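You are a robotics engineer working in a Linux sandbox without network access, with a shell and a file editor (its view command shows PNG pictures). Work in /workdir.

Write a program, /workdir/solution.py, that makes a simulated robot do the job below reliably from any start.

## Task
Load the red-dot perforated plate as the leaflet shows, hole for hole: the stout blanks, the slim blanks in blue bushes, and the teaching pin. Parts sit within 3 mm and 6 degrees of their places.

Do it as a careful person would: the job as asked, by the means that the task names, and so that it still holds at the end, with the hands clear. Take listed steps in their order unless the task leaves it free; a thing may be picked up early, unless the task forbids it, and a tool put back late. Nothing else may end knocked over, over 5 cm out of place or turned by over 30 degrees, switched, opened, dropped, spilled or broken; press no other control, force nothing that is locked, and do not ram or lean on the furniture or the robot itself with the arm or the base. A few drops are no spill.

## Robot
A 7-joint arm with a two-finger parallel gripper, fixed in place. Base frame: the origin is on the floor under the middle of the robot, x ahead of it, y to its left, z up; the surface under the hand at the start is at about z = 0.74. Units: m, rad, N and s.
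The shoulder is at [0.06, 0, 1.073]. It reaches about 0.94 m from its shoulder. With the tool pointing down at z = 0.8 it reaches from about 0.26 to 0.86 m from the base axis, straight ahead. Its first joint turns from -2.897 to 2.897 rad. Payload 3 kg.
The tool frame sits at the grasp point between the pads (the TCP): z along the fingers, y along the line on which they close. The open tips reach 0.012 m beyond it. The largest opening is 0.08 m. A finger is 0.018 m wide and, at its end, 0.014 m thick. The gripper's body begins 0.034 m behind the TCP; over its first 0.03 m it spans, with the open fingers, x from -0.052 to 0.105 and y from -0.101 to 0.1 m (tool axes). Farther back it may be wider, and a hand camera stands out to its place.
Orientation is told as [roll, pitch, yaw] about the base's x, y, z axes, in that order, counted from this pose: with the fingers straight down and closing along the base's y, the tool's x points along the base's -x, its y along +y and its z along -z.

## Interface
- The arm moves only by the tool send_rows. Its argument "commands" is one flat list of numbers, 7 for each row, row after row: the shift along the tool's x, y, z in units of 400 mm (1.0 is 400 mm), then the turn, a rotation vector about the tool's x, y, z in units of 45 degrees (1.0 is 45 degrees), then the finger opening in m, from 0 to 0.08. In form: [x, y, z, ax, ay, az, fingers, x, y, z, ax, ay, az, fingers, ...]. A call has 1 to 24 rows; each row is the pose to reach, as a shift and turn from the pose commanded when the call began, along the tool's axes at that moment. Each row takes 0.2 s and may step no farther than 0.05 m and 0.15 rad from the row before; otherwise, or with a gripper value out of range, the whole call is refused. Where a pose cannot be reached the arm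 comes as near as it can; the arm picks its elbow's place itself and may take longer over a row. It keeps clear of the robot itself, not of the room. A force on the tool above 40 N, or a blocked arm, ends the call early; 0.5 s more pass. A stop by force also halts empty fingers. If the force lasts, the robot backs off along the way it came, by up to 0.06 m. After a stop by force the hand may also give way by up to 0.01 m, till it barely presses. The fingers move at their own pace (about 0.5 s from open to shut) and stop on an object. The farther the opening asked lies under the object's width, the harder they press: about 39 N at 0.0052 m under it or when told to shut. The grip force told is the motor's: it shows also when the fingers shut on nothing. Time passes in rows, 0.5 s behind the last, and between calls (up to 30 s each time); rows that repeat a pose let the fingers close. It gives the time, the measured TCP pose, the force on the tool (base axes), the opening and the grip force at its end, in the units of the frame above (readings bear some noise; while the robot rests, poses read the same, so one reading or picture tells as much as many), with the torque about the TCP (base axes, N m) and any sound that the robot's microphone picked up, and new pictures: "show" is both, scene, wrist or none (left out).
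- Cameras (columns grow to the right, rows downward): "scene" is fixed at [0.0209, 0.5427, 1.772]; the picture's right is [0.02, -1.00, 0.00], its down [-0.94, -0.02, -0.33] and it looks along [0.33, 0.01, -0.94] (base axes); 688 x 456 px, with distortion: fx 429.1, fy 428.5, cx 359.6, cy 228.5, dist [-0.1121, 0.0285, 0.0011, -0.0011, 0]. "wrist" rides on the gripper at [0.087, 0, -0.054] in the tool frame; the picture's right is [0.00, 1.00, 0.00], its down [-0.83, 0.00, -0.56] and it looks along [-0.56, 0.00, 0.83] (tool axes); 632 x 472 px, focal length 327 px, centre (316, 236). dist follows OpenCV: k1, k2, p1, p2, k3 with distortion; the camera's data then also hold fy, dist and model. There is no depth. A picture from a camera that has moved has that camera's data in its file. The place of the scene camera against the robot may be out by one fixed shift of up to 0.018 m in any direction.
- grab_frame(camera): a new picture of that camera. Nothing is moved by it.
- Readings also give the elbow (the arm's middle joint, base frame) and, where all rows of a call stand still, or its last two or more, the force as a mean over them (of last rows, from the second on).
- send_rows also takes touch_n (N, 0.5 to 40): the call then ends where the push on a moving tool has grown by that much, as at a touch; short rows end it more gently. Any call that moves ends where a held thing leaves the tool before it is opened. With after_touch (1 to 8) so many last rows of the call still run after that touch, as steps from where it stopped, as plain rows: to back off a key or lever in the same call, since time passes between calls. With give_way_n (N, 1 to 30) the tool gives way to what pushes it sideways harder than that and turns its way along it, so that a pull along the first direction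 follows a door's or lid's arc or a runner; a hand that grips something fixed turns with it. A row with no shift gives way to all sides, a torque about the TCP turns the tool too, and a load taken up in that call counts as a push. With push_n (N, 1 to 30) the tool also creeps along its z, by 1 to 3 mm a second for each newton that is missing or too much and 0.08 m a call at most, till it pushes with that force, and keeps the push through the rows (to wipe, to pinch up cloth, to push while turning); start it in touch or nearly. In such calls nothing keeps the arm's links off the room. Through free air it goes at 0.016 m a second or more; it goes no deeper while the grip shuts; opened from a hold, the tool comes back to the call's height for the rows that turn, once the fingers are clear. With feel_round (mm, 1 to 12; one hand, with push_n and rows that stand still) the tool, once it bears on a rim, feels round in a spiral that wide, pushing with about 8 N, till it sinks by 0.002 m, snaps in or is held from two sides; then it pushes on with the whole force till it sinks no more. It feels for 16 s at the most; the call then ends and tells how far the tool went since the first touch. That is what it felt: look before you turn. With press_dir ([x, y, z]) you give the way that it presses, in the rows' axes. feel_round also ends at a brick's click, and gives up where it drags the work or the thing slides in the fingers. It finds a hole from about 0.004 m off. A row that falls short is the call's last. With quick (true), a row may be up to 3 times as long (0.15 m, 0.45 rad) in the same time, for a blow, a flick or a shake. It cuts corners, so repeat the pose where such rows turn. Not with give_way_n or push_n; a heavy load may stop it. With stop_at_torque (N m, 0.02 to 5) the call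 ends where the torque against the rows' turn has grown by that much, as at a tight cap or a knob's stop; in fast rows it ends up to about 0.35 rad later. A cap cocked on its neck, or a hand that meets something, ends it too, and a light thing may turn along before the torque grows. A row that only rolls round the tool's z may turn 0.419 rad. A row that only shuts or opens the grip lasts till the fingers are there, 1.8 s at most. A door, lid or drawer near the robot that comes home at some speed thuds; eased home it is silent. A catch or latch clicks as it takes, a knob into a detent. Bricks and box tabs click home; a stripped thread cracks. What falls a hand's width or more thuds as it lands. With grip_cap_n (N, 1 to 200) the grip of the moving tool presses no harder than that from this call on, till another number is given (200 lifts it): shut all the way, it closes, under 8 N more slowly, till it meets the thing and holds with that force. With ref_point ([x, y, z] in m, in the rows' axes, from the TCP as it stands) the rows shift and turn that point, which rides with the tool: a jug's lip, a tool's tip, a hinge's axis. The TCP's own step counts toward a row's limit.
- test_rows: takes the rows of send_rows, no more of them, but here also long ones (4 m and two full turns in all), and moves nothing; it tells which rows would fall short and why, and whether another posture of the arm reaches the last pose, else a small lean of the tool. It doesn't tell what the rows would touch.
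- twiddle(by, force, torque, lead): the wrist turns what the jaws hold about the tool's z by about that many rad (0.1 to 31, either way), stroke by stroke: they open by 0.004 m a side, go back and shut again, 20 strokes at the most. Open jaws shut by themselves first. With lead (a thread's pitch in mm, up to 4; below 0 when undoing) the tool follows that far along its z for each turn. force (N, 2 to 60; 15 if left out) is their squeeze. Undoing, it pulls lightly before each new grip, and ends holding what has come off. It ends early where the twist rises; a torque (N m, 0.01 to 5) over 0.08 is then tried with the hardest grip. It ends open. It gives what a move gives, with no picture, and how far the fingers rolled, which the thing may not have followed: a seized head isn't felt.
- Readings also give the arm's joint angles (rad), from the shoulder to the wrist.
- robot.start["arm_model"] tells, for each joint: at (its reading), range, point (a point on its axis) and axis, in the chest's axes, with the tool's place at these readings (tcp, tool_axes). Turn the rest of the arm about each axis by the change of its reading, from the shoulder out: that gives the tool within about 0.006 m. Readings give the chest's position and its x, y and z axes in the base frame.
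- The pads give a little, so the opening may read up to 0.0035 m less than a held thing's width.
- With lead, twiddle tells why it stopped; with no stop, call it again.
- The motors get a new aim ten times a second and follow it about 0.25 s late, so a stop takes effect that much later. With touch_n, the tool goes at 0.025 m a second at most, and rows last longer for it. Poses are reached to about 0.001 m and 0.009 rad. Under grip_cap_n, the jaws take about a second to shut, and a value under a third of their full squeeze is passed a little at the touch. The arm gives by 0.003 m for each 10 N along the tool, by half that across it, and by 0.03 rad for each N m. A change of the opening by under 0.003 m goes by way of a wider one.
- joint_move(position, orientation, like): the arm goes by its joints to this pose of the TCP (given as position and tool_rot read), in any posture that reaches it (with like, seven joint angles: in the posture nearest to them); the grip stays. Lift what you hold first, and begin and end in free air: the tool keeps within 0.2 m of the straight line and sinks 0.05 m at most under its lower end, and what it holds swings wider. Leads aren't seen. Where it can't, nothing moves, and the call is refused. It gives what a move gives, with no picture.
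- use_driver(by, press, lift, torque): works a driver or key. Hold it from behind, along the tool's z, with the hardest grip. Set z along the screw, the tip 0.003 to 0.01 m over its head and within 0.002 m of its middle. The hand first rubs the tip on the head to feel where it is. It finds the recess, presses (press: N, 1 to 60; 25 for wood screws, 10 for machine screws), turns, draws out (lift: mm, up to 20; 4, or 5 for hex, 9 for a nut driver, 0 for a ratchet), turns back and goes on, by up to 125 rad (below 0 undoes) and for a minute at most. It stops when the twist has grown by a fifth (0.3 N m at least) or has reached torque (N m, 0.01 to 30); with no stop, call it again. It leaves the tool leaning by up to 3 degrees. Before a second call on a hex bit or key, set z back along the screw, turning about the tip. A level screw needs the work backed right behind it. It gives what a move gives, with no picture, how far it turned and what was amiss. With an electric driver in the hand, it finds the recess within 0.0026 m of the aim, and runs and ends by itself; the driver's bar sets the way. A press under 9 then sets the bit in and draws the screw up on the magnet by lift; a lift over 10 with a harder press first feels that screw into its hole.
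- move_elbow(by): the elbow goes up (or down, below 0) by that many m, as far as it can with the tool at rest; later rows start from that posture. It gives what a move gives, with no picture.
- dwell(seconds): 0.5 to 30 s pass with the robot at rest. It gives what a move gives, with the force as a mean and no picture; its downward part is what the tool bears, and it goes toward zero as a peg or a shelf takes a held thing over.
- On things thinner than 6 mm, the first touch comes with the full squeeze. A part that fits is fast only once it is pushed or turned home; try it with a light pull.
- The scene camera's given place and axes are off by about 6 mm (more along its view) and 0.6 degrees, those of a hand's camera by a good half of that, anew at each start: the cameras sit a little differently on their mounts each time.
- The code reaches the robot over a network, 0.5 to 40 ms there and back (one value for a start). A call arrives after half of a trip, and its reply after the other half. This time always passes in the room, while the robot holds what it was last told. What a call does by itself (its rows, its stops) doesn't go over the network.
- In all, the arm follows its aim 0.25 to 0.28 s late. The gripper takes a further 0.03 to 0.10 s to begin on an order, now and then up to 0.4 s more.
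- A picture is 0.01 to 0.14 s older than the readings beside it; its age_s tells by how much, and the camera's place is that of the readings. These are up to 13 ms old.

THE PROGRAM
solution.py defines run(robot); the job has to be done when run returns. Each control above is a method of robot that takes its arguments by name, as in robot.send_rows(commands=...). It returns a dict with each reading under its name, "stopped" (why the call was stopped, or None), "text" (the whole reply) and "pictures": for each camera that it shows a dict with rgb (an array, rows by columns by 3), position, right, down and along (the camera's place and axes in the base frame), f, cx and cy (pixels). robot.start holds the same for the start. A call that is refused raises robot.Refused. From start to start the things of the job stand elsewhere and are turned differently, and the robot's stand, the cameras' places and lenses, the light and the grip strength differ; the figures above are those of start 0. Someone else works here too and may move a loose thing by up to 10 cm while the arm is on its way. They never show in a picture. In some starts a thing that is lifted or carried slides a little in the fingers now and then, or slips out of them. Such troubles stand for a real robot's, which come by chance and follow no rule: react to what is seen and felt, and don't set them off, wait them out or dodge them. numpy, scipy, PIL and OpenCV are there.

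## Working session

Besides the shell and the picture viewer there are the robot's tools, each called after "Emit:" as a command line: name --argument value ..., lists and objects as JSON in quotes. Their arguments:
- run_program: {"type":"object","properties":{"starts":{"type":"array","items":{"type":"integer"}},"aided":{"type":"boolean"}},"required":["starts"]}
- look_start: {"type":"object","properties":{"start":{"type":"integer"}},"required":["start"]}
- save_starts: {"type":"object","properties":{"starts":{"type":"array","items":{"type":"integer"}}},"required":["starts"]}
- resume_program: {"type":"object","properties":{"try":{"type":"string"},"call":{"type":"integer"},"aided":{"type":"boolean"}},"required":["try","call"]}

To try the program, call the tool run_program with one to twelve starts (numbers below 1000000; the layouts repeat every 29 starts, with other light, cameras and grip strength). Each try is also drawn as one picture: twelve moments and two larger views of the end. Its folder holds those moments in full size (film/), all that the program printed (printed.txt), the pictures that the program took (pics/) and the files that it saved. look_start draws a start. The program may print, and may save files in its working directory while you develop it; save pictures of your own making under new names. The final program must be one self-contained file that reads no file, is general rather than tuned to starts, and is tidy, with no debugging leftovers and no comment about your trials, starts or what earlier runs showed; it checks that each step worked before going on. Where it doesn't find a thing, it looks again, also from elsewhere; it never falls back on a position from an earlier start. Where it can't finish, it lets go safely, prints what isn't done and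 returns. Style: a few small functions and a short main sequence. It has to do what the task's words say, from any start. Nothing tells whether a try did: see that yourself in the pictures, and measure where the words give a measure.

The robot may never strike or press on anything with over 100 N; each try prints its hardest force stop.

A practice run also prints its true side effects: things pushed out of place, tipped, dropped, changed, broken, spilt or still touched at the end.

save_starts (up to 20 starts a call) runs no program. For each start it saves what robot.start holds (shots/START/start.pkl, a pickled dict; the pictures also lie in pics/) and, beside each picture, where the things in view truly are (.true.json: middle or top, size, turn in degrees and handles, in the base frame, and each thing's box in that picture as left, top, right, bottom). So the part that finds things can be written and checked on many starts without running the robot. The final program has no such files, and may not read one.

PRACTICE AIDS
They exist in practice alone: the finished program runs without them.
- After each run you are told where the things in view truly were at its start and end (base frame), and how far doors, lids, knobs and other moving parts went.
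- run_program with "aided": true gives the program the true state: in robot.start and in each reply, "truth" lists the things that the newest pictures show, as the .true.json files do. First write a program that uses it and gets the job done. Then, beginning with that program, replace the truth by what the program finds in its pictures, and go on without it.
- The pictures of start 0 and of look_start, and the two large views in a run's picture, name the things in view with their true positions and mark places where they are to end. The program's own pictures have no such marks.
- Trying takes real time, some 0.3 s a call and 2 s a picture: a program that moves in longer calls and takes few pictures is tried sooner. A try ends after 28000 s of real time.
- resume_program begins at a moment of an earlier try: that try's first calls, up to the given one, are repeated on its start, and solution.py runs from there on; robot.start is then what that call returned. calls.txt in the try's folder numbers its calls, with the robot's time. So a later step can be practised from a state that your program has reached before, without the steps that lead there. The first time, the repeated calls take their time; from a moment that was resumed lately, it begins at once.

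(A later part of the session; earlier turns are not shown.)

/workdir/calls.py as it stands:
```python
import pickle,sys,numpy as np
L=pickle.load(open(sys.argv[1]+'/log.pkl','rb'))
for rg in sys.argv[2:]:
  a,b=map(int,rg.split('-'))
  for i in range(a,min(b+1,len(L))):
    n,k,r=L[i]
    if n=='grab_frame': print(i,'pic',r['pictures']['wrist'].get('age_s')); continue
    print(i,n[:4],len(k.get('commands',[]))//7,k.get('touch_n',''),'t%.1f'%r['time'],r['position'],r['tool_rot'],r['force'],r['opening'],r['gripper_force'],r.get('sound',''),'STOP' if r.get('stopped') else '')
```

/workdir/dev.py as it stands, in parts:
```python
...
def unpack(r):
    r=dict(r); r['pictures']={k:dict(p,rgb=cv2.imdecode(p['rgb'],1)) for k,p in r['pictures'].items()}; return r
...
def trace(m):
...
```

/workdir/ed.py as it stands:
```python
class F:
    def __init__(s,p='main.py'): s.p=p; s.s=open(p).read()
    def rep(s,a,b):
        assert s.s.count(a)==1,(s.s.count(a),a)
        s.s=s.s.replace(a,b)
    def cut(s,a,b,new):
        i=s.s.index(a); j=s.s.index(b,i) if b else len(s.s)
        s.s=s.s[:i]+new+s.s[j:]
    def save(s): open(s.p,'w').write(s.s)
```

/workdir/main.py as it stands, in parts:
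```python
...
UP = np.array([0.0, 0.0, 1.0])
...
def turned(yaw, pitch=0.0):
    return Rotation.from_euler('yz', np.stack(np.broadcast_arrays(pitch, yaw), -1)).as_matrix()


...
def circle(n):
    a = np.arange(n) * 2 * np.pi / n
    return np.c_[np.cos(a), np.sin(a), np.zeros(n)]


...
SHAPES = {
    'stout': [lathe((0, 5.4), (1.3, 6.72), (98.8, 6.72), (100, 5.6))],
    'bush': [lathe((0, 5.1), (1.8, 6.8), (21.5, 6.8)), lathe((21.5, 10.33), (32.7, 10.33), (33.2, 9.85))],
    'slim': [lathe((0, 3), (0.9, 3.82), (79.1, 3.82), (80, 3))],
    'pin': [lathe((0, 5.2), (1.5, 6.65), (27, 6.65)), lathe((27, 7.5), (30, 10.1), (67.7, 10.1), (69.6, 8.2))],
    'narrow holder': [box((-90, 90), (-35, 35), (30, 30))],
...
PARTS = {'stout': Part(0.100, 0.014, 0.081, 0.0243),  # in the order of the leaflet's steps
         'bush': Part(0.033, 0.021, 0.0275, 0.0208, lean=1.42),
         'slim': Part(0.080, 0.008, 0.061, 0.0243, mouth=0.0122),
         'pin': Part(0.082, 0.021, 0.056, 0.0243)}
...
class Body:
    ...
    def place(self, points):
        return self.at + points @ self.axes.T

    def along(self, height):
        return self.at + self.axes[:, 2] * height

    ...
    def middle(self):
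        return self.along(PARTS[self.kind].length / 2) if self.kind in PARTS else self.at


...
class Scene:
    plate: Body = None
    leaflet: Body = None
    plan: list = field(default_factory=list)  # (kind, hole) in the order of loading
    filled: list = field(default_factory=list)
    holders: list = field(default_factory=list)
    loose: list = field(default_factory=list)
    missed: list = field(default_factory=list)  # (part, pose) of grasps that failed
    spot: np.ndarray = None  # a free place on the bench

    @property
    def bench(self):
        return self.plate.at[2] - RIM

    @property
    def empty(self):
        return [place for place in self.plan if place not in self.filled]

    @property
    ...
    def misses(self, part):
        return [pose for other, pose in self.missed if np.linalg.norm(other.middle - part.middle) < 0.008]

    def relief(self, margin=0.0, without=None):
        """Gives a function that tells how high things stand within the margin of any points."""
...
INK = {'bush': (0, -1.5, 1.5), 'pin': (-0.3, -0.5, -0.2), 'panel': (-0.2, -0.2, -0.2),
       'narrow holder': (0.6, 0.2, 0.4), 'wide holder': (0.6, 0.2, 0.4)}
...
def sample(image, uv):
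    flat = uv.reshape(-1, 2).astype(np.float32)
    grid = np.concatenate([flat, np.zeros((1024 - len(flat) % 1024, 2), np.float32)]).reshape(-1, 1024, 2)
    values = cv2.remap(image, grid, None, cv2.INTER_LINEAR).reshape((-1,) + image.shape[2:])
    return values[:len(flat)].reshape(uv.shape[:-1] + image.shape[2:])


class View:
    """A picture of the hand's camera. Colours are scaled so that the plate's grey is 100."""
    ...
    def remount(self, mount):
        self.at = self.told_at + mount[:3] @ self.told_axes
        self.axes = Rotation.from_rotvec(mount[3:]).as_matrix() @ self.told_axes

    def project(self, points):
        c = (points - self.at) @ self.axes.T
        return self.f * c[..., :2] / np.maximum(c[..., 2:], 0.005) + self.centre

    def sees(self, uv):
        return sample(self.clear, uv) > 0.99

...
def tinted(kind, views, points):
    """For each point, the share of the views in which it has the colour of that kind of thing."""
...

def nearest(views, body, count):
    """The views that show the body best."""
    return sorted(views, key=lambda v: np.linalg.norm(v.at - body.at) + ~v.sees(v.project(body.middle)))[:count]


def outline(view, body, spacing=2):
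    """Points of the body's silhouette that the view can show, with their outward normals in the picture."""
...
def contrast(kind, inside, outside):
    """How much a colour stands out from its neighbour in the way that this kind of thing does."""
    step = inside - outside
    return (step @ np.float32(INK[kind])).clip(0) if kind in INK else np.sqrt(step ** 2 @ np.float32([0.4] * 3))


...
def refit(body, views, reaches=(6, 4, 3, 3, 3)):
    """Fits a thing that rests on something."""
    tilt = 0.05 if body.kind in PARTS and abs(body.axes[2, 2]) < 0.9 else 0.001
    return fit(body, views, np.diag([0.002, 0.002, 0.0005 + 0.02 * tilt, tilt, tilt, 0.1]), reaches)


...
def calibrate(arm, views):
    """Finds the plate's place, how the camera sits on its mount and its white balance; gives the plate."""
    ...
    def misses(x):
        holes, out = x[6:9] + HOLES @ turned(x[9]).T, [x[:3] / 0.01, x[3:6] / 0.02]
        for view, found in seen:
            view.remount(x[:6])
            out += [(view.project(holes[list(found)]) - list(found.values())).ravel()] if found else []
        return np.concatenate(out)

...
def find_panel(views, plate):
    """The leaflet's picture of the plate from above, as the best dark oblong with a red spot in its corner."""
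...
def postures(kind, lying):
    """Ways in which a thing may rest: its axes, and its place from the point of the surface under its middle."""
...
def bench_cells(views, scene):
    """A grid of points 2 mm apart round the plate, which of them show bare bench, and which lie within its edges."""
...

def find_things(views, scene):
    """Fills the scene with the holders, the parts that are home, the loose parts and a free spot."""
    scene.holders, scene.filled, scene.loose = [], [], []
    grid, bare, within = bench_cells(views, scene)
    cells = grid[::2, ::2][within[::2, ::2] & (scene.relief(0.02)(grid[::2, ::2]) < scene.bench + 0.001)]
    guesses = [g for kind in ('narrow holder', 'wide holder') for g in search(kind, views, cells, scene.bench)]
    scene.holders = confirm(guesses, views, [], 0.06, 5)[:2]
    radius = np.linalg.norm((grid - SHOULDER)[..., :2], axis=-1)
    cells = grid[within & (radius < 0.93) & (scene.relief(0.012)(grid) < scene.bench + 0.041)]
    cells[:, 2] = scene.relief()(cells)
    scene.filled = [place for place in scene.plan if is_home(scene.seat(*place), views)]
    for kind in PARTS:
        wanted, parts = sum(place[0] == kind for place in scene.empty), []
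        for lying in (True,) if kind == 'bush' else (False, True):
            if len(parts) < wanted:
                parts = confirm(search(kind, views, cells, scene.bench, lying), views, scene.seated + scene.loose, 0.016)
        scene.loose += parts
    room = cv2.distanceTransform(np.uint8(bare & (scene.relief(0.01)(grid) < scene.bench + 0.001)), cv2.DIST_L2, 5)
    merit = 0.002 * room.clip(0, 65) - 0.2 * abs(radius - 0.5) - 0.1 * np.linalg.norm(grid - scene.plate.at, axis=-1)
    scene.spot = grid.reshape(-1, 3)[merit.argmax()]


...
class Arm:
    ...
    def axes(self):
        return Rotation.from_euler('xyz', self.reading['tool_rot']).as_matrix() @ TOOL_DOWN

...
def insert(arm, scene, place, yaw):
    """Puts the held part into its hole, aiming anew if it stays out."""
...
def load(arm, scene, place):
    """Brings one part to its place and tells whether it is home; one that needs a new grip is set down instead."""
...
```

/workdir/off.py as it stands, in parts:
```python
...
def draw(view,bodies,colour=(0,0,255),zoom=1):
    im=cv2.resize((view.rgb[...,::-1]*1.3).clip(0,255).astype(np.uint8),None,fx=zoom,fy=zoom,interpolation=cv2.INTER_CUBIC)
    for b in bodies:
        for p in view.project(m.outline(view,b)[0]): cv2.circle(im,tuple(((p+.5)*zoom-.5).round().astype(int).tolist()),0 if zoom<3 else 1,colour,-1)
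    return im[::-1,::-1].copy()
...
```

View /workdir/runs/017_start10/film.png

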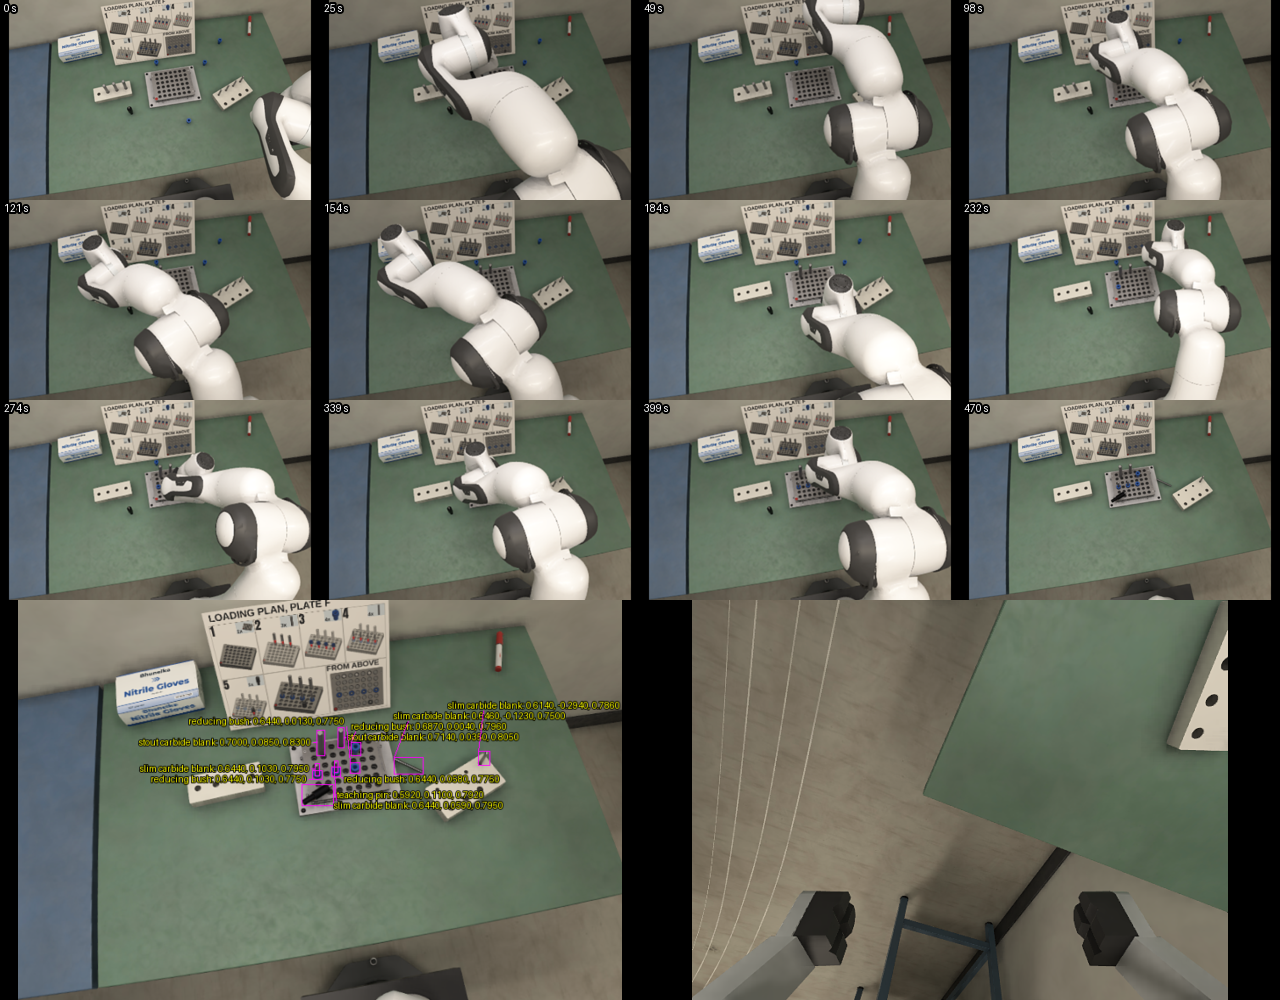

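```bash
cd /workdir && grep -nE "^\[(3|4|5|6|7|8)[0-9] " runs/017_start14/trace.txt | cut -c1-220; sed -n 1,22p runs/017_start14/trace.txt | cut -c1-200; python calls.py runs/017_start14 76-92; python - <<'EOF'
import pickle
L=pickle.load(open('/workdir/runs/017_start14/log.pkl','rb'))
for i in range(76,92):
    print(i,[(t['name'][:5],t['centre'],t['tilt']) for t in L[i][2].get('truth') or [] if t['name'][:3] in('sto','nar')])
EOF
```

```text
1:[30 3.2s] calibrate plate(0.5094 0.4879 0.7796 ax 0.00 -0.00 1.00 s0.00) -45.0 mount [ 0.0009 -0.0008  0.0024 -0.0057 -0.0043 -0.0033]
2:[30 2.2s] find_panel panel(0.6453 0.6417 0.7615 ax -0.60 -0.62 0.50 s0.87)
3:[34 0.0s] read_plan st36 st38 st40 bu14 bu16 bu18 bu20 sl14 sl16 sl18 sl20 pi5
4:[34 71.6s] find_things seats 12 empty 12 spot [0.2195 0.4751 0.7403]
19:[34 0.9s] plan stout(0.3692 0.7300 0.7465 ax -0.00 -0.00 1.00 s0.76) [0.3] pick [ 0.3694  0.7292  0.8325  1.8202 -0.1745] place [ 0.5182  0.5609  0.8412  1.4365 -0.1745] seat
20:[45 0.2s] pick held [14.73  0.   84.11] -10.2 open 0.0138 grip 27.6
21:[48 0.1s] see_held [14.23 -0.24 84.73] -10.0 slid 0.8 best [0.87 0.51]
22:[48 0.0s] see_plate [0.5094 0.4875 0.7796] -45.00 holes 15
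23:[52 0.0s] lower_in True foot-seat [ 0.26 -0.84  0.4 ] force [-0.2, 0.3, -2.9]
24:[55 0.0s] see_plate [0.5093 0.4875 0.7796] -45.08 holes 16
25:[55 0.0s] is_home stout True [0.68 0.49 0.55 0.45]
26:[55 0.8s] plan stout(0.3637 0.7735 0.7464 ax -0.00 0.00 1.00 s0.73) [0.9] pick [ 0.3632  0.7719  0.8321  1.2467 -0.3491] place [ 0.5505  0.5271  0.841   1.4728 -0.3491] seat
27:[65 0.2s] pick held [27.65  0.   80.71] -19.8 open 0.0138 grip 26.8
28:[68 0.1s] see_held [27.4  -0.3  81.51] -19.7 slid 0.9 best [0.84 0.65]
29:[68 0.0s] see_plate [0.5093 0.4877 0.7796] -45.09 holes 18
30:[72 0.0s] lower_in True foot-seat [ 0.57 -0.51  0.13] force [0.0, -0.5, 0.7]
31:[75 0.0s] see_plate [0.5092 0.4874 0.7796] -45.02 holes 19
32:[75 0.0s] is_home stout True [0.85 0.52 0.63 0.57]
33:[75 2.2s] plan stout(-0.1475 0.7116 0.7354 ax -0.63 -0.77 0.10 s0.64) [3.0] pick [-0.2005  0.6463  0.7567  4.031   0.775 ] place [ 0.5829  0.493   0.8401  1.509  -0.6981] seat
[30 3.2s] calibrate plate(0.5094 0.4879 0.7796 ax 0.00 -0.00 1.00 s0.00) -45.0 mount [ 0.0009 -0.0008  0.0024 -0.0057 -0.0043 -0.0033]
[30 2.2s] find_panel panel(0.6453 0.6417 0.7615 ax -0.60 -0.62 0.50 s0.87)
[34 0.0s] read_plan st36 st38 st40 bu14 bu16 bu18 bu20 sl14 sl16 sl18 sl20 pi5
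[34 71.6s] find_things seats 12 empty 12 spot [0.2195 0.4751 0.7403]
    wide holder(0.6821 0.3308 0.7406 ax -0.00 -0.00 1.00 s0.93)
    narrow holder(0.3664 0.7518 0.7405 ax -0.00 -0.00 1.00 s0.92)
    stout(0.3692 0.7300 0.7465 ax -0.00 -0.00 1.00 s0.76)
    stout(0.3637 0.7735 0.7464 ax -0.00 0.00 1.00 s0.73)
    stout(-0.2102 0.6343 0.7451 ax 0.63 0.77 -0.10 s0.64)
    bush(0.8045 0.4582 0.7406 ax -0.00 0.00 1.00 s0.91)
    bush(0.5752 0.2541 0.7403 ax 0.00 -0.00 1.00 s0.88)
    bush(0.6278 0.1522 0.7404 ax -0.00 0.00 1.00 s0.87)
    bush(0.4405 0.2903 0.7400 ax -0.00 -0.00 1.00 s0.86)
    slim(0.6540 0.3961 0.7461 ax -0.00 -0.00 1.00 s0.70)
    slim(0.6853 0.3654 0.7458 ax -0.00 0.00 1.00 s0.69)
    slim(0.7173 0.3344 0.7460 ax -0.00 -0.00 1.00 s0.68)
    slim(0.7482 0.3035 0.7462 ax -0.00 0.00 1.00 s0.68)
    pin(0.1855 0.6328 0.7406 ax -0.00 0.00 1.00 s0.92)
[34 0.9s] plan stout(0.3692 0.7300 0.7465 ax -0.00 -0.00 1.00 s0.76) [0.3] pick [ 0.3694  0.7292  0.8325  1.8202 -0.1745] place [ 0.5182  0.5609  0.8412  1.4365 -0.1745] seat
[45 0.2s] pick held [14.73  0.   84.11] -10.2 open 0.0138 grip 27.6
[48 0.1s] see_held [14.23 -0.24 84.73] -10.0 slid 0.8 best [0.87 0.51]
[48 0.0s] see_plate [0.5094 0.4875 0.7796] -45.00 holes 15
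76 send 23  t153.9 [0.0001, 0.6142, 0.9016] [0.002, 0.471, -2.939] [-0.7, 0.1, -0.3] 0.0216 0.1  
77 send 9  t156.2 [-0.1991, 0.6443, 0.9029] [0.005, 0.78, -2.25] [-0.2, -0.9, 0.6] 0.0216 0.2  
78 send 4  t157.6 [-0.2002, 0.6475, 0.8668] [0.005, 0.78, -2.251] [-0.5, -0.1, -0.3] 0.0216 0.1  
79 pic 0.041
80 send 6  t159.4 [-0.2043, 0.6496, 0.7959] [0.005, 0.78, -2.251] [-0.4, 0.4, -0.5] 0.0216 0.0  
81 pic 0.026
82 send 3  t160.6 [-0.2046, 0.6512, 0.7977] [0.005, 0.78, -2.251] [-1.1, 0.2, -0.5] 0.0216 0.1  
83 send 3  t161.8 [-0.2035, 0.6514, 0.7963] [0.005, 0.78, -2.251] [-0.4, -0.1, 0.2] 0.0216 0.0  
84 send 3  t162.9 [-0.2045, 0.6513, 0.7964] [0.005, 0.78, -2.251] [-0.8, -0.4, -0.4] 0.0216 0.0  
85 send 3  t164.0 [-0.2044, 0.6513, 0.7964] [0.005, 0.78, -2.251] [-0.8, 0.2, -0.7] 0.0216 0.1  
86 send 10 5 t166.6 [-0.2034, 0.6507, 0.7608] [0.005, 0.78, -2.251] [0.1, 0.4, -0.1] 0.0216 0.1  
87 send 3  t167.7 [-0.2044, 0.6508, 0.7566] [0.005, 0.78, -2.251] [-0.3, -0.6, -1.4] 0.0216 0.1  
88 send 5  t169.4 [-0.2044, 0.6508, 0.7566] [0.005, 0.78, -2.251] [-0.2, -0.1, 0.1] 0.0 21.4  
89 send 5  t171.2 [-0.2044, 0.6508, 0.7566] [0.005, 0.78, -2.251] [0.1, 1.0, -0.3] 0.008 0.0  
90 send 7  t173.1 [-0.2039, 0.6506, 0.807] [0.004, 0.78, -2.25] [-0.2, -0.2, 0.3] 0.008 0.1  
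91 send 11  t175.8 [-0.2039, 0.6517, 1.0487] [0.004, 0.78, -2.25] [1.1, 0.0, 0.6] 0.008 0.0  
92 send 23  t182.2 [0.268, 0.387, 1.0472] [0.0, 0.208, 2.037] [0.3, -0.2, 0.5] 0.0289 0.0  
76 [('stout', [0.551, 0.529, 0.805], 0), ('stout', [0.518, 0.562, 0.805], 0), ('stout', [0.374, 0.686, 0.796], 0), ('narro', [0.366, 0.752, 0.755], 0)]
77 [('stout', [0.551, 0.529, 0.805], 0), ('stout', [0.518, 0.562, 0.805], 0), ('stout', [0.374, 0.686, 0.796], 0)]
78 [('stout', [0.551, 0.529, 0.805], 0), ('stout', [0.518, 0.562, 0.805], 0), ('stout', [0.374, 0.686, 0.796], 0)]
79 [('stout', [0.551, 0.529, 0.805], 0), ('stout', [0.518, 0.562, 0.805], 0), ('stout', [0.374, 0.686, 0.796], 0)]
80 [('stout', [0.551, 0.529, 0.805], 0), ('stout', [0.518, 0.562, 0.805], 0), ('stout', [0.374, 0.686, 0.796], 0)]
81 [('stout', [0.551, 0.529, 0.805], 0), ('stout', [0.518, 0.562, 0.805], 0), ('stout', [0.374, 0.686, 0.796], 0)]
82 [('stout', [0.551, 0.529, 0.805], 0), ('stout', [0.518, 0.562, 0.805], 0), ('stout', [0.374, 0.686, 0.796], 0)]
83 [('stout', [0.551, 0.529, 0.805], 0), ('stout', [0.518, 0.562, 0.805], 0), ('stout', [0.374, 0.686, 0.796], 0)]
84 [('stout', [0.551, 0.529, 0.805], 0), ('stout', [0.518, 0.562, 0.805], 0), ('stout', [0.374, 0.686, 0.796], 0)]
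85 [('stout', [0.551, 0.529, 0.805], 0), ('stout', [0.518, 0.562, 0.805], 0), ('stout', [0.374, 0.686, 0.796], 0)]
86 [('stout', [0.551, 0.529, 0.805], 0), ('stout', [0.518, 0.562, 0.805], 0), ('stout', [0.374, 0.686, 0.796], 0)]
87 [('stout', [0.551, 0.529, 0.805], 0), ('stout', [0.518, 0.562, 0.805], 0), ('stout', [0.374, 0.686, 0.796], 0)]
88 [('stout', [0.551, 0.529, 0.805], 0), ('stout', [0.518, 0.562, 0.805], 0), ('stout', [0.374, 0.686, 0.796], 0)]
89 [('stout', [0.551, 0.529, 0.805], 0), ('stout', [0.518, 0.562, 0.805], 0), ('stout', [0.374, 0.686, 0.796], 0)]
90 [('stout', [0.551, 0.529, 0.805], 0), ('stout', [0.518, 0.562, 0.805], 0), ('stout', [0.374, 0.686, 0.796], 0)]
91 [('stout', [0.551, 0.529, 0.805], 0), ('stout', [0.518, 0.562, 0.805], 0), ('stout', [0.374, 0.686, 0.796], 0)]
```

```bash
cd /workdir && cat > sets.py <<'EOF'
"""rounds of pictures with truth, from aided logs"""
import sys,pickle,glob,os,re,numpy as np,main as m,dev,rounds
K={'stout':'stout','slim':'slim','reducing':'bush','teaching':'pin','wide':'wide holder','narrow':'narrow holder'}
PLAN=[('stout',h) for h in (36,38,40)]+[(k,h) for k in('bush','slim') for h in (14,16,18,20)]+[('pin',5)]
def extract(path):
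    L=pickle.load(open(path+'/log.pkl','rb')); name=path.rstrip('/').split('/')[-1]
    ends=[int(x) for x in re.findall(r'^\[(\d+) [\d.]+s\] calibrate',open(path+'/trace.txt').read(),re.M)]
    for end in ends:
        idx=[i for i in range(end+1) if L[i][0]=='grab_frame'][-14:]
        if end==ends[0]: idx+=[i for i in range(end+1,end+5) if L[i][0]=='grab_frame']
        shots=[]
        for i in idx:
            j=i
            while 'position' not in L[j][2]: j-=1
            shots.append(({k:v for k,v in L[j][2].items() if k not in('pictures','truth')},L[i][2]['pictures']['wrist']))
        T=[]
        for i in range(idx[-1],idx[0]-1,-1):
            for t in L[i][2].get('truth') or []:
                if not any(t['name']==o['name'] and np.linalg.norm(np.subtract(t['centre'],o['centre']))<0.006 for o in T): T.append(t)
        pickle.dump((shots,T),open('sets/%s_%d.pkl'%(name,end),'wb'))
def get(f):
    shots,T=pickle.load(open(f,'rb')); V=[]
    for r,p in shots:
        a=rounds.A(r); V.append(m.View(dev.unpack({'pictures':{'wrist':p}})['pictures']['wrist'],a))
    s=m.Scene(plan=PLAN); c=f.replace('.pkl','.cal')
    if os.path.exists(c):
        pl,a.mount,a.gain,pn=pickle.load(open(c,'rb')); s.plate=m.Body('plate',*pl); s.leaflet=m.Body('leaflet',*pn)
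        for v in V: v.remount(a.mount); v.rgb=v.raw*a.gain
    else:
        s.plate=m.calibrate(a,V); s.leaflet=m.replace(m.find_panel(V,s.plate),kind='leaflet')
        pickle.dump(((s.plate.at,s.plate.axes),a.mount,a.gain,(s.leaflet.at,s.leaflet.axes)),open(c,'wb'))
    return s,V,T
def compare(s,T):
    out=[]; B=s.holders+s.loose+s.seated; used=set()
    for t in T:
        k=K.get(t['name'].split()[0])
        if not k: continue
        c=np.array(t['centre']); cand=[(np.linalg.norm((b.middle-c)[:2 if 'holder' in k else 3]),i) for i,b in enumerate(B) if b.kind==k]
        d,i=min(cand,default=(1,0))
        if d<0.004:
            used.add(i)
            tilt=np.degrees(np.arccos(B[i].axes[2,2].clip(-1,1)))
            if k in m.PARTS and (t['tilt']>3 or min(abs(tilt-t['tilt']),abs(180-tilt-t['tilt']) if k not in m.INK else 99)>4 or B[i].score and B[i].score<0.6): out.append('%s ok(tilt %d/%d d%.1f s%.2f)'%(k,t['tilt'],tilt,d*1000,B[i].score))
        else: out.append('MISSING %s %s tilt %s (d%.0f)'%(k,t['centre'],t['tilt'],d*1000))
    for i,b in enumerate(B):
        if i not in used: out.append('FALSE '+dev.B(b))
    return out
if __name__=='__main__':
    import time
    if sys.argv[1]=='x':
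        os.makedirs('sets',exist_ok=True)
        for p in sys.argv[2:]: extract(p)
    else:
        for f in sys.argv[1:]:
            s,V,T=get(f); t=time.process_time(); m.find_things(V,s)
            print(f[5:-4],'%.0fs'%(time.process_time()-t),'filled',len(s.filled),'; '.join(compare(s,T)),flush=True)
EOF
python sets.py x runs/012_start4 runs/013_start{1,3,7,8} runs/015_start{2,21,11,5} runs/016_* runs/017_*; ls sets | wc -l; ls sets | tr '\n' ' '; du -sh sets; df -h . | tail -1
cat > /tmp/a.py <<'EOF'
import sys; sys.path.insert(0,'/workdir')
import sets,off,cv2,numpy as np,main as m,dev
s,V,T=sets.get('sets/017_start14_30.pkl')
b=m.Body('stout',np.array([0.3745,0.6863,0.746]),np.eye(3),0.768)
N=m.nearest(V,b,6); r=m.refit(b,N); print(dev.B(r)); print([round(m.refit(r,[v]).score,2) for v in N])
for h in (0.006,0.06,0.09,0.04): print(m.tinted('stout',V,np.array([[0.3745,0.6863,0.746+h+0.024*(h==0.006)]])))
ims=[]
for v in N:
    u=v.project(r.middle).astype(int); im=off.draw(v,[r],zoom=2)[::-1,::-1]; im=np.pad(im,((150,150),(150,150),(0,0))); ims.append(im[2*u[1]:2*u[1]+300,2*u[0]:2*u[0]+300][::-1,::-1])
cv2.imwrite('tmp/a.png',np.vstack([np.hstack(ims[:3]),np.hstack(ims[3:])]))
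EOF
python /tmp/a.py
```

```text
72
012_start4_30.pkl 012_start4_371.pkl 013_start1_196.pkl 013_start1_32.pkl 013_start1_381.pkl 013_start3_30.pkl 013_start3_366.pkl 013_start3_399.pkl 013_start3_433.pkl 013_start3_466.pkl 013_start3_499.pkl 013_start3_533.pkl 013_start3_566.pkl 013_start7_30.pkl 013_start7_348.pkl 013_start7_381.pkl 013_start7_415.pkl 013_start7_448.pkl 013_start7_481.pkl 013_start7_515.pkl 013_start7_548.pkl 013_start8_157.pkl 013_start8_279.pkl 013_start8_30.pkl 013_start8_426.pkl 013_start8_459.pkl 013_start8_492.pkl 013_start8_526.pkl 013_start8_559.pkl 015_start11_214.pkl 015_start11_31.pkl 015_start11_396.pkl 015_start21_230.pkl 015_start21_31.pkl 015_start21_313.pkl 015_start21_398.pkl 015_start21_482.pkl 015_start21_659.pkl 015_start2_201.pkl 015_start2_261.pkl 015_start2_303.pkl 015_start2_31.pkl 015_start2_344.pkl 015_start2_386.pkl 015_start5_222.pkl 015_start5_31.pkl 015_start5_394.pkl 016_start18_143.pkl 016_start18_218.pkl 016_start18_274.pkl 016_start18_30.pkl 016_start18_345.pkl 016_start18_527.pkl 016_start24_210.pkl 016_start24_30.pkl 016_start24_371.pkl 016_start2_196.pkl 016_start2_30.pkl 016_start2_372.pkl 016_start5_199.pkl 016_start5_30.pkl 016_start5_365.pkl 016_start5_455.pkl 017_start0_277.pkl 017_start0_30.pkl 017_start10_30.pkl 017_start14_284.pkl 017_start14_30.pkl 017_start6_295.pkl 017_start6_30.pkl 017_start9_279.pkl 017_start9_30.pkl 382M	sets
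/dev/vda        252G  4.8G   77G   6% /
stout(0.3745 0.6861 0.7464 ax -0.00 0.00 1.00 s0.82)
[np.float64(0.6), np.float64(0.78), np.float64(0.79), np.float64(0.72), np.float64(0.76), np.float64(0.81)]
[0.9722]
[0.3846]
[0.2381]
[0.9677]
```

View /workdir/tmp/a.png

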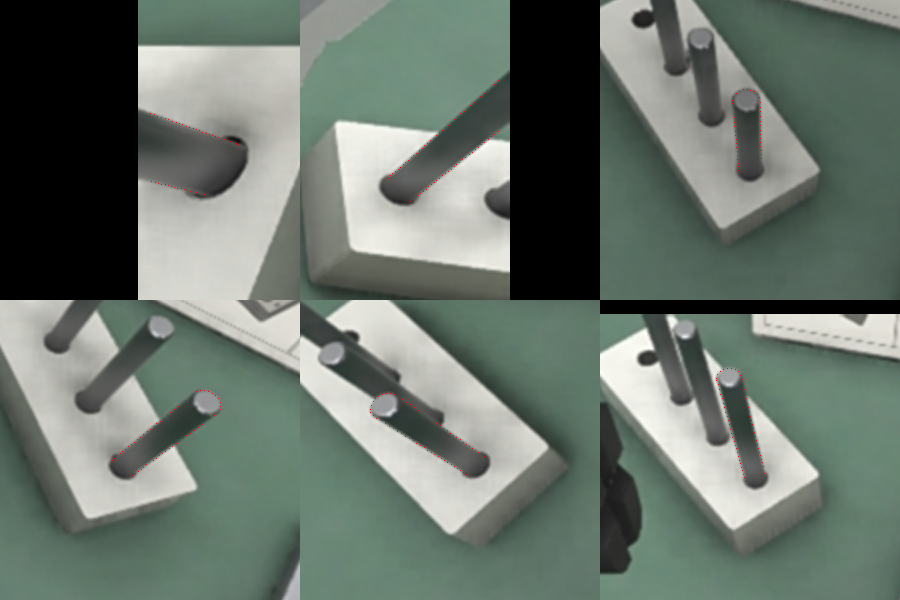

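```bash
cd /workdir && cat > /tmp/b.py <<'EOF'
import sys; sys.path.insert(0,'/workdir')
import sets,off,cv2,numpy as np,main as m,dev
rows=[]
for f in ['sets/017_start0_277.pkl','sets/017_start6_295.pkl','sets/017_start14_284.pkl','sets/017_start9_279.pkl']:
    s,V,T=sets.get(f)
    for t in T:
        if t['tilt']>20 and t['name'][:3] in('sto','sli','tea'):
            print(f,t['name'],t['centre'],t['yaw'],t['tilt'])
            c=np.array(t['centre']); N=m.nearest(V,m.Body('plate',c,np.eye(3)),5); ims=[]
            for v in N[1:5]:
                u=v.project(c).astype(int).clip(0,[631,471]); im=np.pad(off.draw(v,[])[::-1,::-1],((80,80),(80,80),(0,0))); ims.append(im[u[1]:u[1]+160,u[0]:u[0]+160][::-1,::-1])
            rows.append(np.hstack(ims))
rows+=[0*rows[0]]*(len(rows)%2)
cv2.imwrite('tmp/a.png',np.vstack([np.hstack(rows[i:i+2]) for i in range(0,len(rows),2)]))
EOF
python /tmp/b.py
```

```text
sets/017_start0_277.pkl stout carbide blank [0.184, 0.709, 0.765] 146.0 112
sets/017_start0_277.pkl slim carbide blank [0.491, 0.455, 0.75] 90.0 81
sets/017_start6_295.pkl stout carbide blank [0.766, 0.318, 0.747] 138.0 90
sets/017_start6_295.pkl teaching pin [0.27, 0.292, 0.751] 152.0 90
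sets/017_start6_295.pkl slim carbide blank [0.74, -0.005, 0.744] 81.0 90
sets/017_start6_295.pkl slim carbide blank [0.737, -0.032, 0.744] -82.0 90
sets/017_start14_284.pkl teaching pin [0.403, 0.389, 0.751] -166.0 90
sets/017_start14_284.pkl slim carbide blank [0.625, 0.41, 0.744] 135.0 90
sets/017_start14_284.pkl slim carbide blank [0.701, 0.355, 0.774] -142.0 90
sets/017_start9_279.pkl stout carbide blank [0.676, 0.108, 0.787] 10.0 90
sets/017_start9_279.pkl teaching pin [0.84, 0.37, 0.751] -158.0 90
sets/017_start9_279.pkl slim carbide blank [0.628, -0.116, 0.744] 88.0 90
sets/017_start9_279.pkl slim carbide blank [1.046, -0.235, 0.744] 1.0 90
```

View /workdir/tmp/a.png

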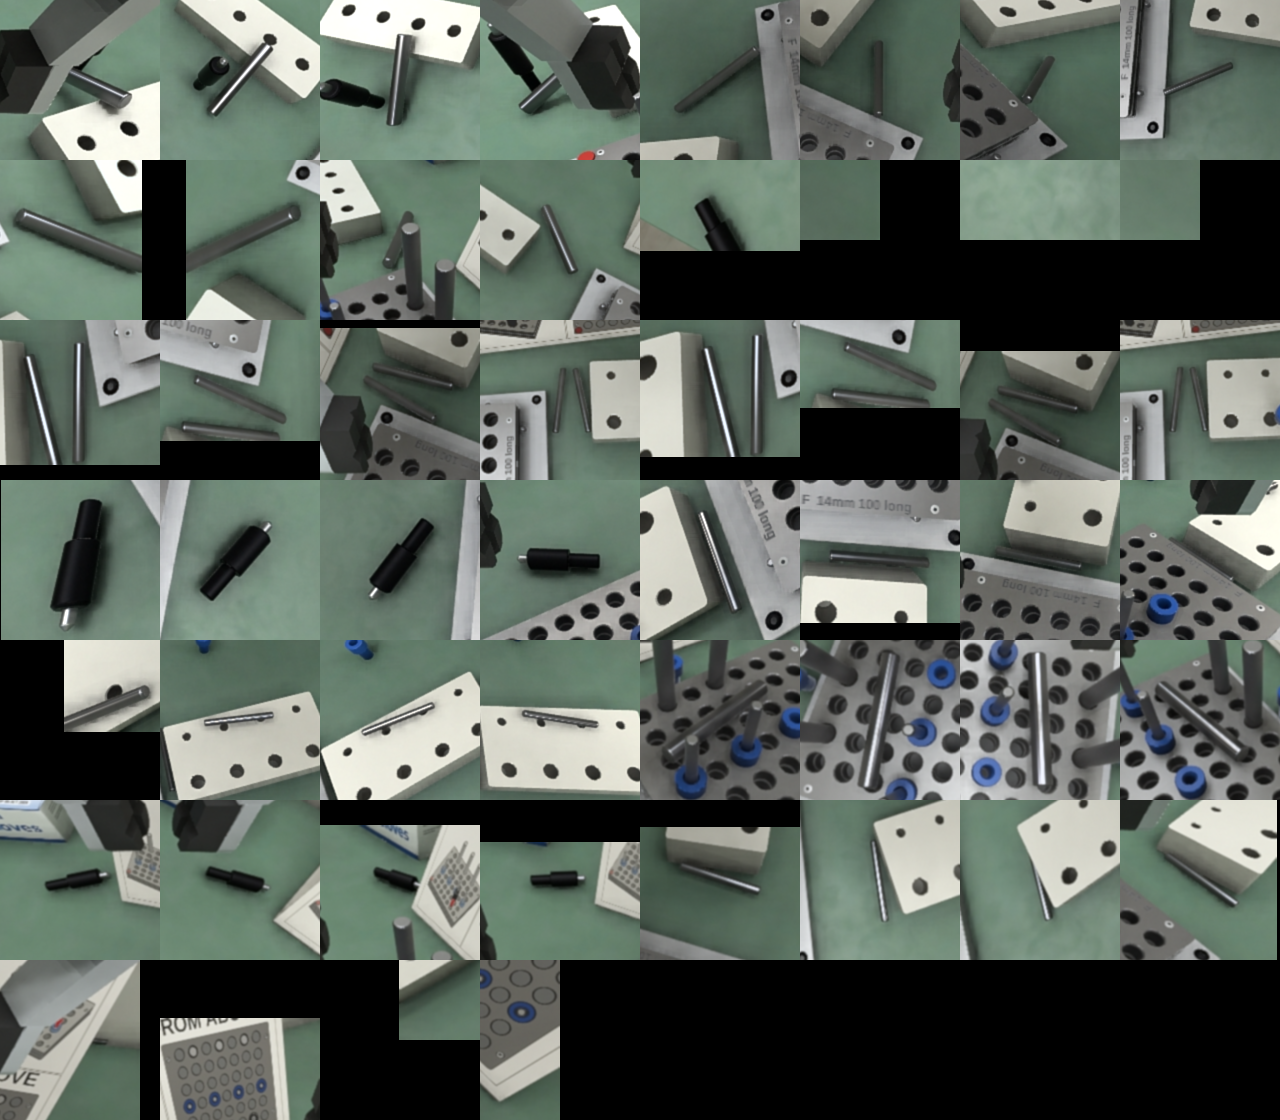

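```bash
cd /workdir && cat > /tmp/c.py <<'EOF'
import sys,glob; sys.path.insert(0,'/workdir')
import sets,cv2,numpy as np,main as m,dev
np.set_printoptions(precision=2,suppress=True,linewidth=200)
for f in sorted(glob.glob('sets/*_3[012].pkl')):
    s,V,T=sets.get(f); G=[]
    for v in V:
        r,g,b=cv2.split(v.rgb[::4,::4]); G.append(g[2*g>1.1*(r+b)])
    P=[]
    for t in T:
        if t['name'][:3] in('sto','sli'):
            L=0.1 if t['name'][:3]=='sto' else 0.08
            P+=[np.array(t['centre'])+m.UP*L*(h-0.5) for h in (0.4,0.6,0.9)]
    P=np.array(P); res=[]
    for th in (0,55,65,75):
        votes=looks=0
        for v in V:
            uv=v.project(P); (r,g,b),seen=m.sample(v.rgb,uv).T,v.sees(uv)
            ok=~(b>1.3*g+2)&~((2*g>1.1*(r+b))&(g>th)); votes=votes+(ok&seen); looks=looks+seen
        res.append((votes/(looks+.2)).min())
    print(f[5:-4],np.percentile(np.concatenate(G),[1,5,20,50,90]).round(),np.array(res),m.tinted('stout',V,P).min().round(2),looks.min())
EOF
python /tmp/c.py
```

```text
012_start4_30 [ 46.  70.  84.  94. 108.] [0.83 0.95 0.95 0.95] 0.83 4
013_start1_32 [ 48.  68.  81.  93. 106.] [0.94 0.94 0.94 0.94] 0.94 3
013_start3_30 [ 43.  64.  78.  90. 108.] [0.81 0.94 0.94 0.94] 0.81 3
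013_start7_30 [ 50.  68.  82.  95. 114.] [0.83 0.95 0.95 0.95] 0.83 4
013_start8_30 [ 46.  70.  84.  94. 109.] [0.81 0.94 0.94 0.94] 0.81 3
015_start11_31 [ 49.  65.  78.  90. 107.] [0.48 0.94 0.94 0.94] 0.48 3
015_start21_31 [ 44.  66.  78.  91. 112.] [0.48 0.71 0.94 0.94] 0.48 3
015_start2_31 [ 31.  65.  79.  91. 106.] [0.94 0.94 0.94 0.94] 0.94 3
015_start5_31 [ 51.  72.  86.  98. 113.] [0.77 0.94 0.94 0.94] 0.77 3
016_start18_30 [ 40.  64.  75.  91. 111.] [0.77 0.91 0.91 0.91] 0.77 2
016_start24_30 [ 43.  67.  80.  91. 109.] [0.48 0.95 0.95 0.95] 0.48 4
016_start2_30 [ 31.  67.  82.  93. 107.] [0.94 0.94 0.94 0.94] 0.94 3
016_start5_30 [ 51.  73.  87.  98. 112.] [0.77 0.77 0.94 0.94] 0.77 3
017_start0_30 [ 32.  60.  72.  88. 109.] [0.71 0.95 0.95 0.95] 0.71 4
017_start10_30 [ 48.  71.  83.  93. 106.] [0.58 0.77 0.94 0.94] 0.58 3
017_start14_30 [ 47.  69.  82.  92. 107.] [0.24 0.91 0.91 0.91] 0.24 2
017_start6_30 [ 41.  59.  70.  87. 104.] [0.38 0.91 0.91 0.91] 0.38 2
017_start9_30 [ 49.  64.  76.  88. 104.] [0.94 0.94 0.94 0.94] 0.94 3
```

```bash
cd /workdir && cat > /tmp/e.py <<'EOF'
import sys; sys.path.insert(0,'/workdir')
from ed import F
f=F()
f.rep("""        grey = ~(blue | dark | green)
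        tints = {'bush': blue, 'pin': dark, 'bench': green & ~dark, 'stout': grey, 'slim': grey}
        votes, looks = votes + (seen & tints.get(kind, grey & (g > 90))), looks + seen
""","""        metal = ~(blue | dark | green & (g > 65))  # it may mirror the bench, but dimly
        tints = {'bush': blue, 'pin': dark, 'bench': green & ~dark, 'stout': metal, 'slim': metal}
        votes, looks = votes + (seen & tints.get(kind, metal & (g > 90))), looks + seen
""")
f.rep("abs(body.axes[2, 2]) < 0.9 else 0.001","abs(body.axes[2, 2]) < 0.99 else 0.001")
f.cut("def postures(","def bench_cells(",'''def postures(kind, fallen):
    """Ways in which a thing may rest: its axes, and its place from the point where it meets the surface."""
    if kind not in PARTS:
        return [(axes, 0 * UP) for axes in turned(np.arange(0, np.pi, 0.08))]
    part, points = PARTS[kind], np.concatenate(SHAPES[kind])
    if not fallen:
        return [(np.eye(3), 0 * UP), (np.eye(3), -part.sink * UP)]
    step = 0.008 / part.length
    leans = part.lean + step * np.arange(-int(1 / step), 1 + int(1 / step) * (kind in INK))
    ways = [(axes, -axes @ points[(points @ axes[2]).argmin()])
            for lean in leans for axes in turned(np.arange(0, 2 * np.pi, step), lean)]
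    if kind == 'bush':  # on its head
        ways.append((turned(0, np.pi), part.length * UP))
    if kind == 'slim':  # aslant in a hole that has no bush
        ways += [(axes, -part.sink * axes[:, 2]) for axes in turned(np.arange(0, 2 * np.pi, 0.3), 0.3)]
    return ways


def borne(part, feet, axis, reliefs):
    """Whether a fallen part would be clear of other things, and held up on both sides of its middle."""
    line = feet[:, None] + np.linspace(0, part.length, 11)[:, None] * axis
    held = line[..., 2] - reliefs[1](line) < part.width / 2 + 0.003
    return (line[..., 2] > reliefs[0](line)).all(1) & held[:, :6].any(1) & held[:, 5:].any(1)


def search(kind, views, cells, scene, fallen=False):
    """Tries the thing's outline in each posture on the cells where its colour shows; gives the best for each tile."""
    part, reliefs, guesses = PARTS.get(kind), (scene.relief(), scene.relief(0.008)), []
    probes = np.outer([0.6, 0.8, 0.4], UP) * part.length if part else SHAPES[kind][0][::2] * [0.9, 0.75, 1]
    near = 0.004 * circle(4) + (0.006 if part else 0.03) * UP
    cells = cells[tinted(kind, views, cells[:, None] + near).max(1) > 0.5]
    for axes, offset in postures(kind, fallen):
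        fits = cells[cells[:, 2] + offset[2] > scene.bench - 0.001]
        if abs(axes[2, 2]) < 0.9:
            fits = fits[borne(part, fits + offset, axes[:, 2], reliefs)]
        for probe in probes:
            fits = fits[tinted(kind, views, fits + offset + axes @ probe) > 0.55]
        tiles = np.floor(fits / [0.04, 0.04, 0.005]) @ [1, 1e3, 1e6]
        for group in (fits[tiles == tile] for tile in np.unique(tiles)):
            body = Body(kind, group.mean(0) + offset, axes, group[0, 2] - 0.002)
            total, count = np.zeros(len(group)), 5
            for view in nearest(views, body, 4):
                points, normals = outline(view, body, 6 if part else 15)
                uv, gap = view.project(points + (group - group.mean(0))[:, None]), normals * (2 if part else 4)
                rise = contrast(kind, sample(view.rgb, uv - gap), sample(view.rgb, uv + gap))
                total, count = total + (rise / (rise + 15)).sum(1), count + len(points)
            guesses.append(replace(body, at=group[total.argmax()] + offset, score=total.max() / count))
    return guesses


def clash(a, b):
    """Whether two things would take up the same room."""
    if a.kind not in PARTS:
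        return np.linalg.norm(a.at - b.at) < 0.06
    first, second = (t.along(np.arange(0, PARTS[t.kind].length, 0.004)[:, None]) for t in (a, b))
    return np.linalg.norm(first[:, None] - second, axis=2).min() < 0.3 * (PARTS[a.kind].width + PARTS[b.kind].width)


def confirm(guesses, views, known, rounds):
    """Fits the best guesses and gives those that the pictures bear out and that clash with nothing better."""
    fitted, guesses = [], sorted(guesses, key=lambda g: -g.score)[:1500]
    guesses = [g for g in guesses if not any(clash(g, thing) for thing in known)]
    while guesses and len(fitted) < rounds:
        rivals = [g for g in guesses if np.hypot(*(g.middle - guesses[0].middle)[:2]) < 0.016]
        fitted.append(max((refit(g, nearest(views, g, 6)) for g in rivals[:5]), key=lambda b: b.score))
        guesses = [g for g in guesses if g not in rivals and not (fitted[-1].score > 0.65 and clash(g, fitted[-1]))]
    found = []
    for body in sorted(fitted, key=lambda b: -b.score):
        if body.score > 0.5 and not any(clash(body, other) for other in known + found):
            found.append(body)
    return found


''')
f.rep("""    return grid, bare > 0, within > 0""","""    return grid, bare > 0, cv2.erode(within, np.ones((15, 15))) > 0""")
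f.rep("search(kind, views, cells, scene.bench)]\n    scene.holders = confirm(guesses, views, [], 0.06, 5)[:2]","search(kind, views, cells, scene)]\n    scene.holders = confirm(guesses, views, [], 6)[:2]")
f.cut("        wanted, parts = sum(","    room = cv2","""        wanted, guesses, parts = sum(place[0] == kind for place in scene.empty), [], []
        for fallen in (False, True):
            if sum(p.score > 0.6 and not scene.misses(p) for p in parts) < wanted or kind == 'bush' and wanted:
                guesses += search(kind, views, cells, scene, fallen)
                parts = confirm(guesses, views, scene.seated + scene.loose, 20 if fallen else 8)
        scene.loose += parts
""")
f.save()
EOF
python /tmp/e.py; (python sets.py sets/017_start0_277.pkl sets/017_start6_295.pkl > tmp/o1.txt 2>&1 &) ; timeout 560 python sets.py sets/017_start14_30.pkl sets/017_start14_284.pkl sets/017_start9_279.pkl; cat tmp/o1.txt
```

```text
017_start14_30 40s filled 0 
017_start14_284 290s filled 7 pin ok(tilt 90/89 d0.8 s0.89); MISSING slim [0.625, 0.41, 0.744] tilt 90 (d99); slim ok(tilt 90/89 d0.3 s0.84); FALSE slim(0.6066 0.6800 0.7583 ax -0.60 0.74 0.29 s0.65); FALSE slim(0.4491 0.8224 0.7500 ax 0.73 -0.69 -0.01 s0.63); FALSE slim(0.7449 0.5380 0.7474 ax -0.71 0.70 -0.01 s0.59); FALSE slim(0.7480 0.3212 0.7721 ax -0.70 0.72 -0.04 s0.58); FALSE slim(0.5705 0.7042 0.7501 ax -0.71 0.70 -0.01 s0.56); FALSE slim(0.6135 0.6641 0.7488 ax 0.71 -0.70 0.00 s0.51)
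```

```bash
cd /workdir && pkill -f sets.py; cat > /tmp/e.py <<'EOF'
import sys; sys.path.insert(0,'/workdir')
from ed import F
f=F()
f.rep("""    spot: np.ndarray = None  # a free place on the bench
""","""    spot: np.ndarray = None  # a free place on the bench
    first_views: list = field(default_factory=list)
""")
f.rep('''def nearest(views, body, count):''','''def changed(views, earlier, points):
    """For each point, the share of the views in which it looks otherwise than in the nearest earlier view."""
    votes = looks = 0
    for view in views:
        twin = min(earlier, key=lambda v: np.linalg.norm(v.at - view.at))
        uv = view.project(points)
        now, before, seen = sample(view.raw, uv), sample(twin.raw, twin.project(points)), view.sees(uv)
        votes, looks = votes + (seen & (abs(now - before) > 0.08 * (now + before) + 3).any(-1)), looks + seen
    return votes / (looks + 0.2)


def nearest(views, body, count):''')
f.rep("""    part, reliefs, guesses = PARTS.get(kind), (scene.relief(), scene.relief(0.008)), []
""","""    def shows(points):  # a blank's colour is common, so one that has fallen must also be new in its place
        shown = tinted(kind, views, points) > 0.55
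        if fallen and kind not in INK and scene.first_views:
            shown[shown] = changed(views, scene.first_views, points[shown]) > 0.3
        return shown

    part, reliefs, guesses = PARTS.get(kind), (scene.relief(), scene.relief(0.008)), []
""")
f.rep("cells[tinted(kind, views, cells[:, None] + near).max(1) > 0.5]","cells[shows(cells[:, None] + near).any(1)]")
f.rep("fits[tinted(kind, views, fits + offset + axes @ probe) > 0.55]","fits[shows(fits + offset + axes @ probe)]")
f.rep("""    find_things(views, scene)


def check""","""    find_things(views, scene)
    scene.first_views = scene.first_views or views
    for view in scene.first_views:
        view.remount(arm.mount)


def check""")
f.save()
f=F('sets.py')
f.rep("""    return s,V,T
def compare""","""    first=glob.glob(f.rsplit('_',1)[0]+'_3[012].pkl')[0]
    if first!=f:
        s.first_views=get(first)[1]
        for v in s.first_views: v.remount(a.mount)
    return s,V,T
def compare""")
f.save()
EOF
python /tmp/e.py; (python sets.py sets/017_start0_277.pkl sets/017_start6_295.pkl > tmp/o1.txt 2>&1 &) ; timeout 560 python sets.py sets/017_start14_284.pkl sets/017_start9_279.pkl; sleep 20; cat tmp/o1.txt
```

```text
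017_start14_284 100s filled 7 pin ok(tilt 90/89 d0.8 s0.89); MISSING slim [0.625, 0.41, 0.744] tilt 90 (d99); slim ok(tilt 90/89 d0.3 s0.84); FALSE slim(0.4717 0.8008 0.7497 ax 0.71 -0.70 0.00 s0.61); FALSE slim(0.7076 0.3614 0.7714 ax 0.73 -0.68 -0.04 s0.54)
017_start9_279 187s filled 7 MISSING stout [0.676, 0.108, 0.787] tilt 90 (d47); pin ok(tilt 90/90 d1.0 s0.85); MISSING slim [0.628, -0.116, 0.744] tilt 90 (d230); MISSING slim [1.046, -0.235, 0.744] tilt 90 (d513); FALSE stout(0.6900 -0.2189 0.7719 ax -0.13 0.99 -0.06 s0.56); FALSE slim(0.6853 0.0797 0.7862 ax -0.19 0.98 0.00 s0.52)
017_start0_277 209s filled 7 stout ok(tilt 112/68 d0.6 s0.76); MISSING slim [0.491, 0.455, 0.75] tilt 81 (d188); FALSE stout(0.6463 0.4622 0.7723 ax -0.52 0.85 -0.07 s0.70)
```

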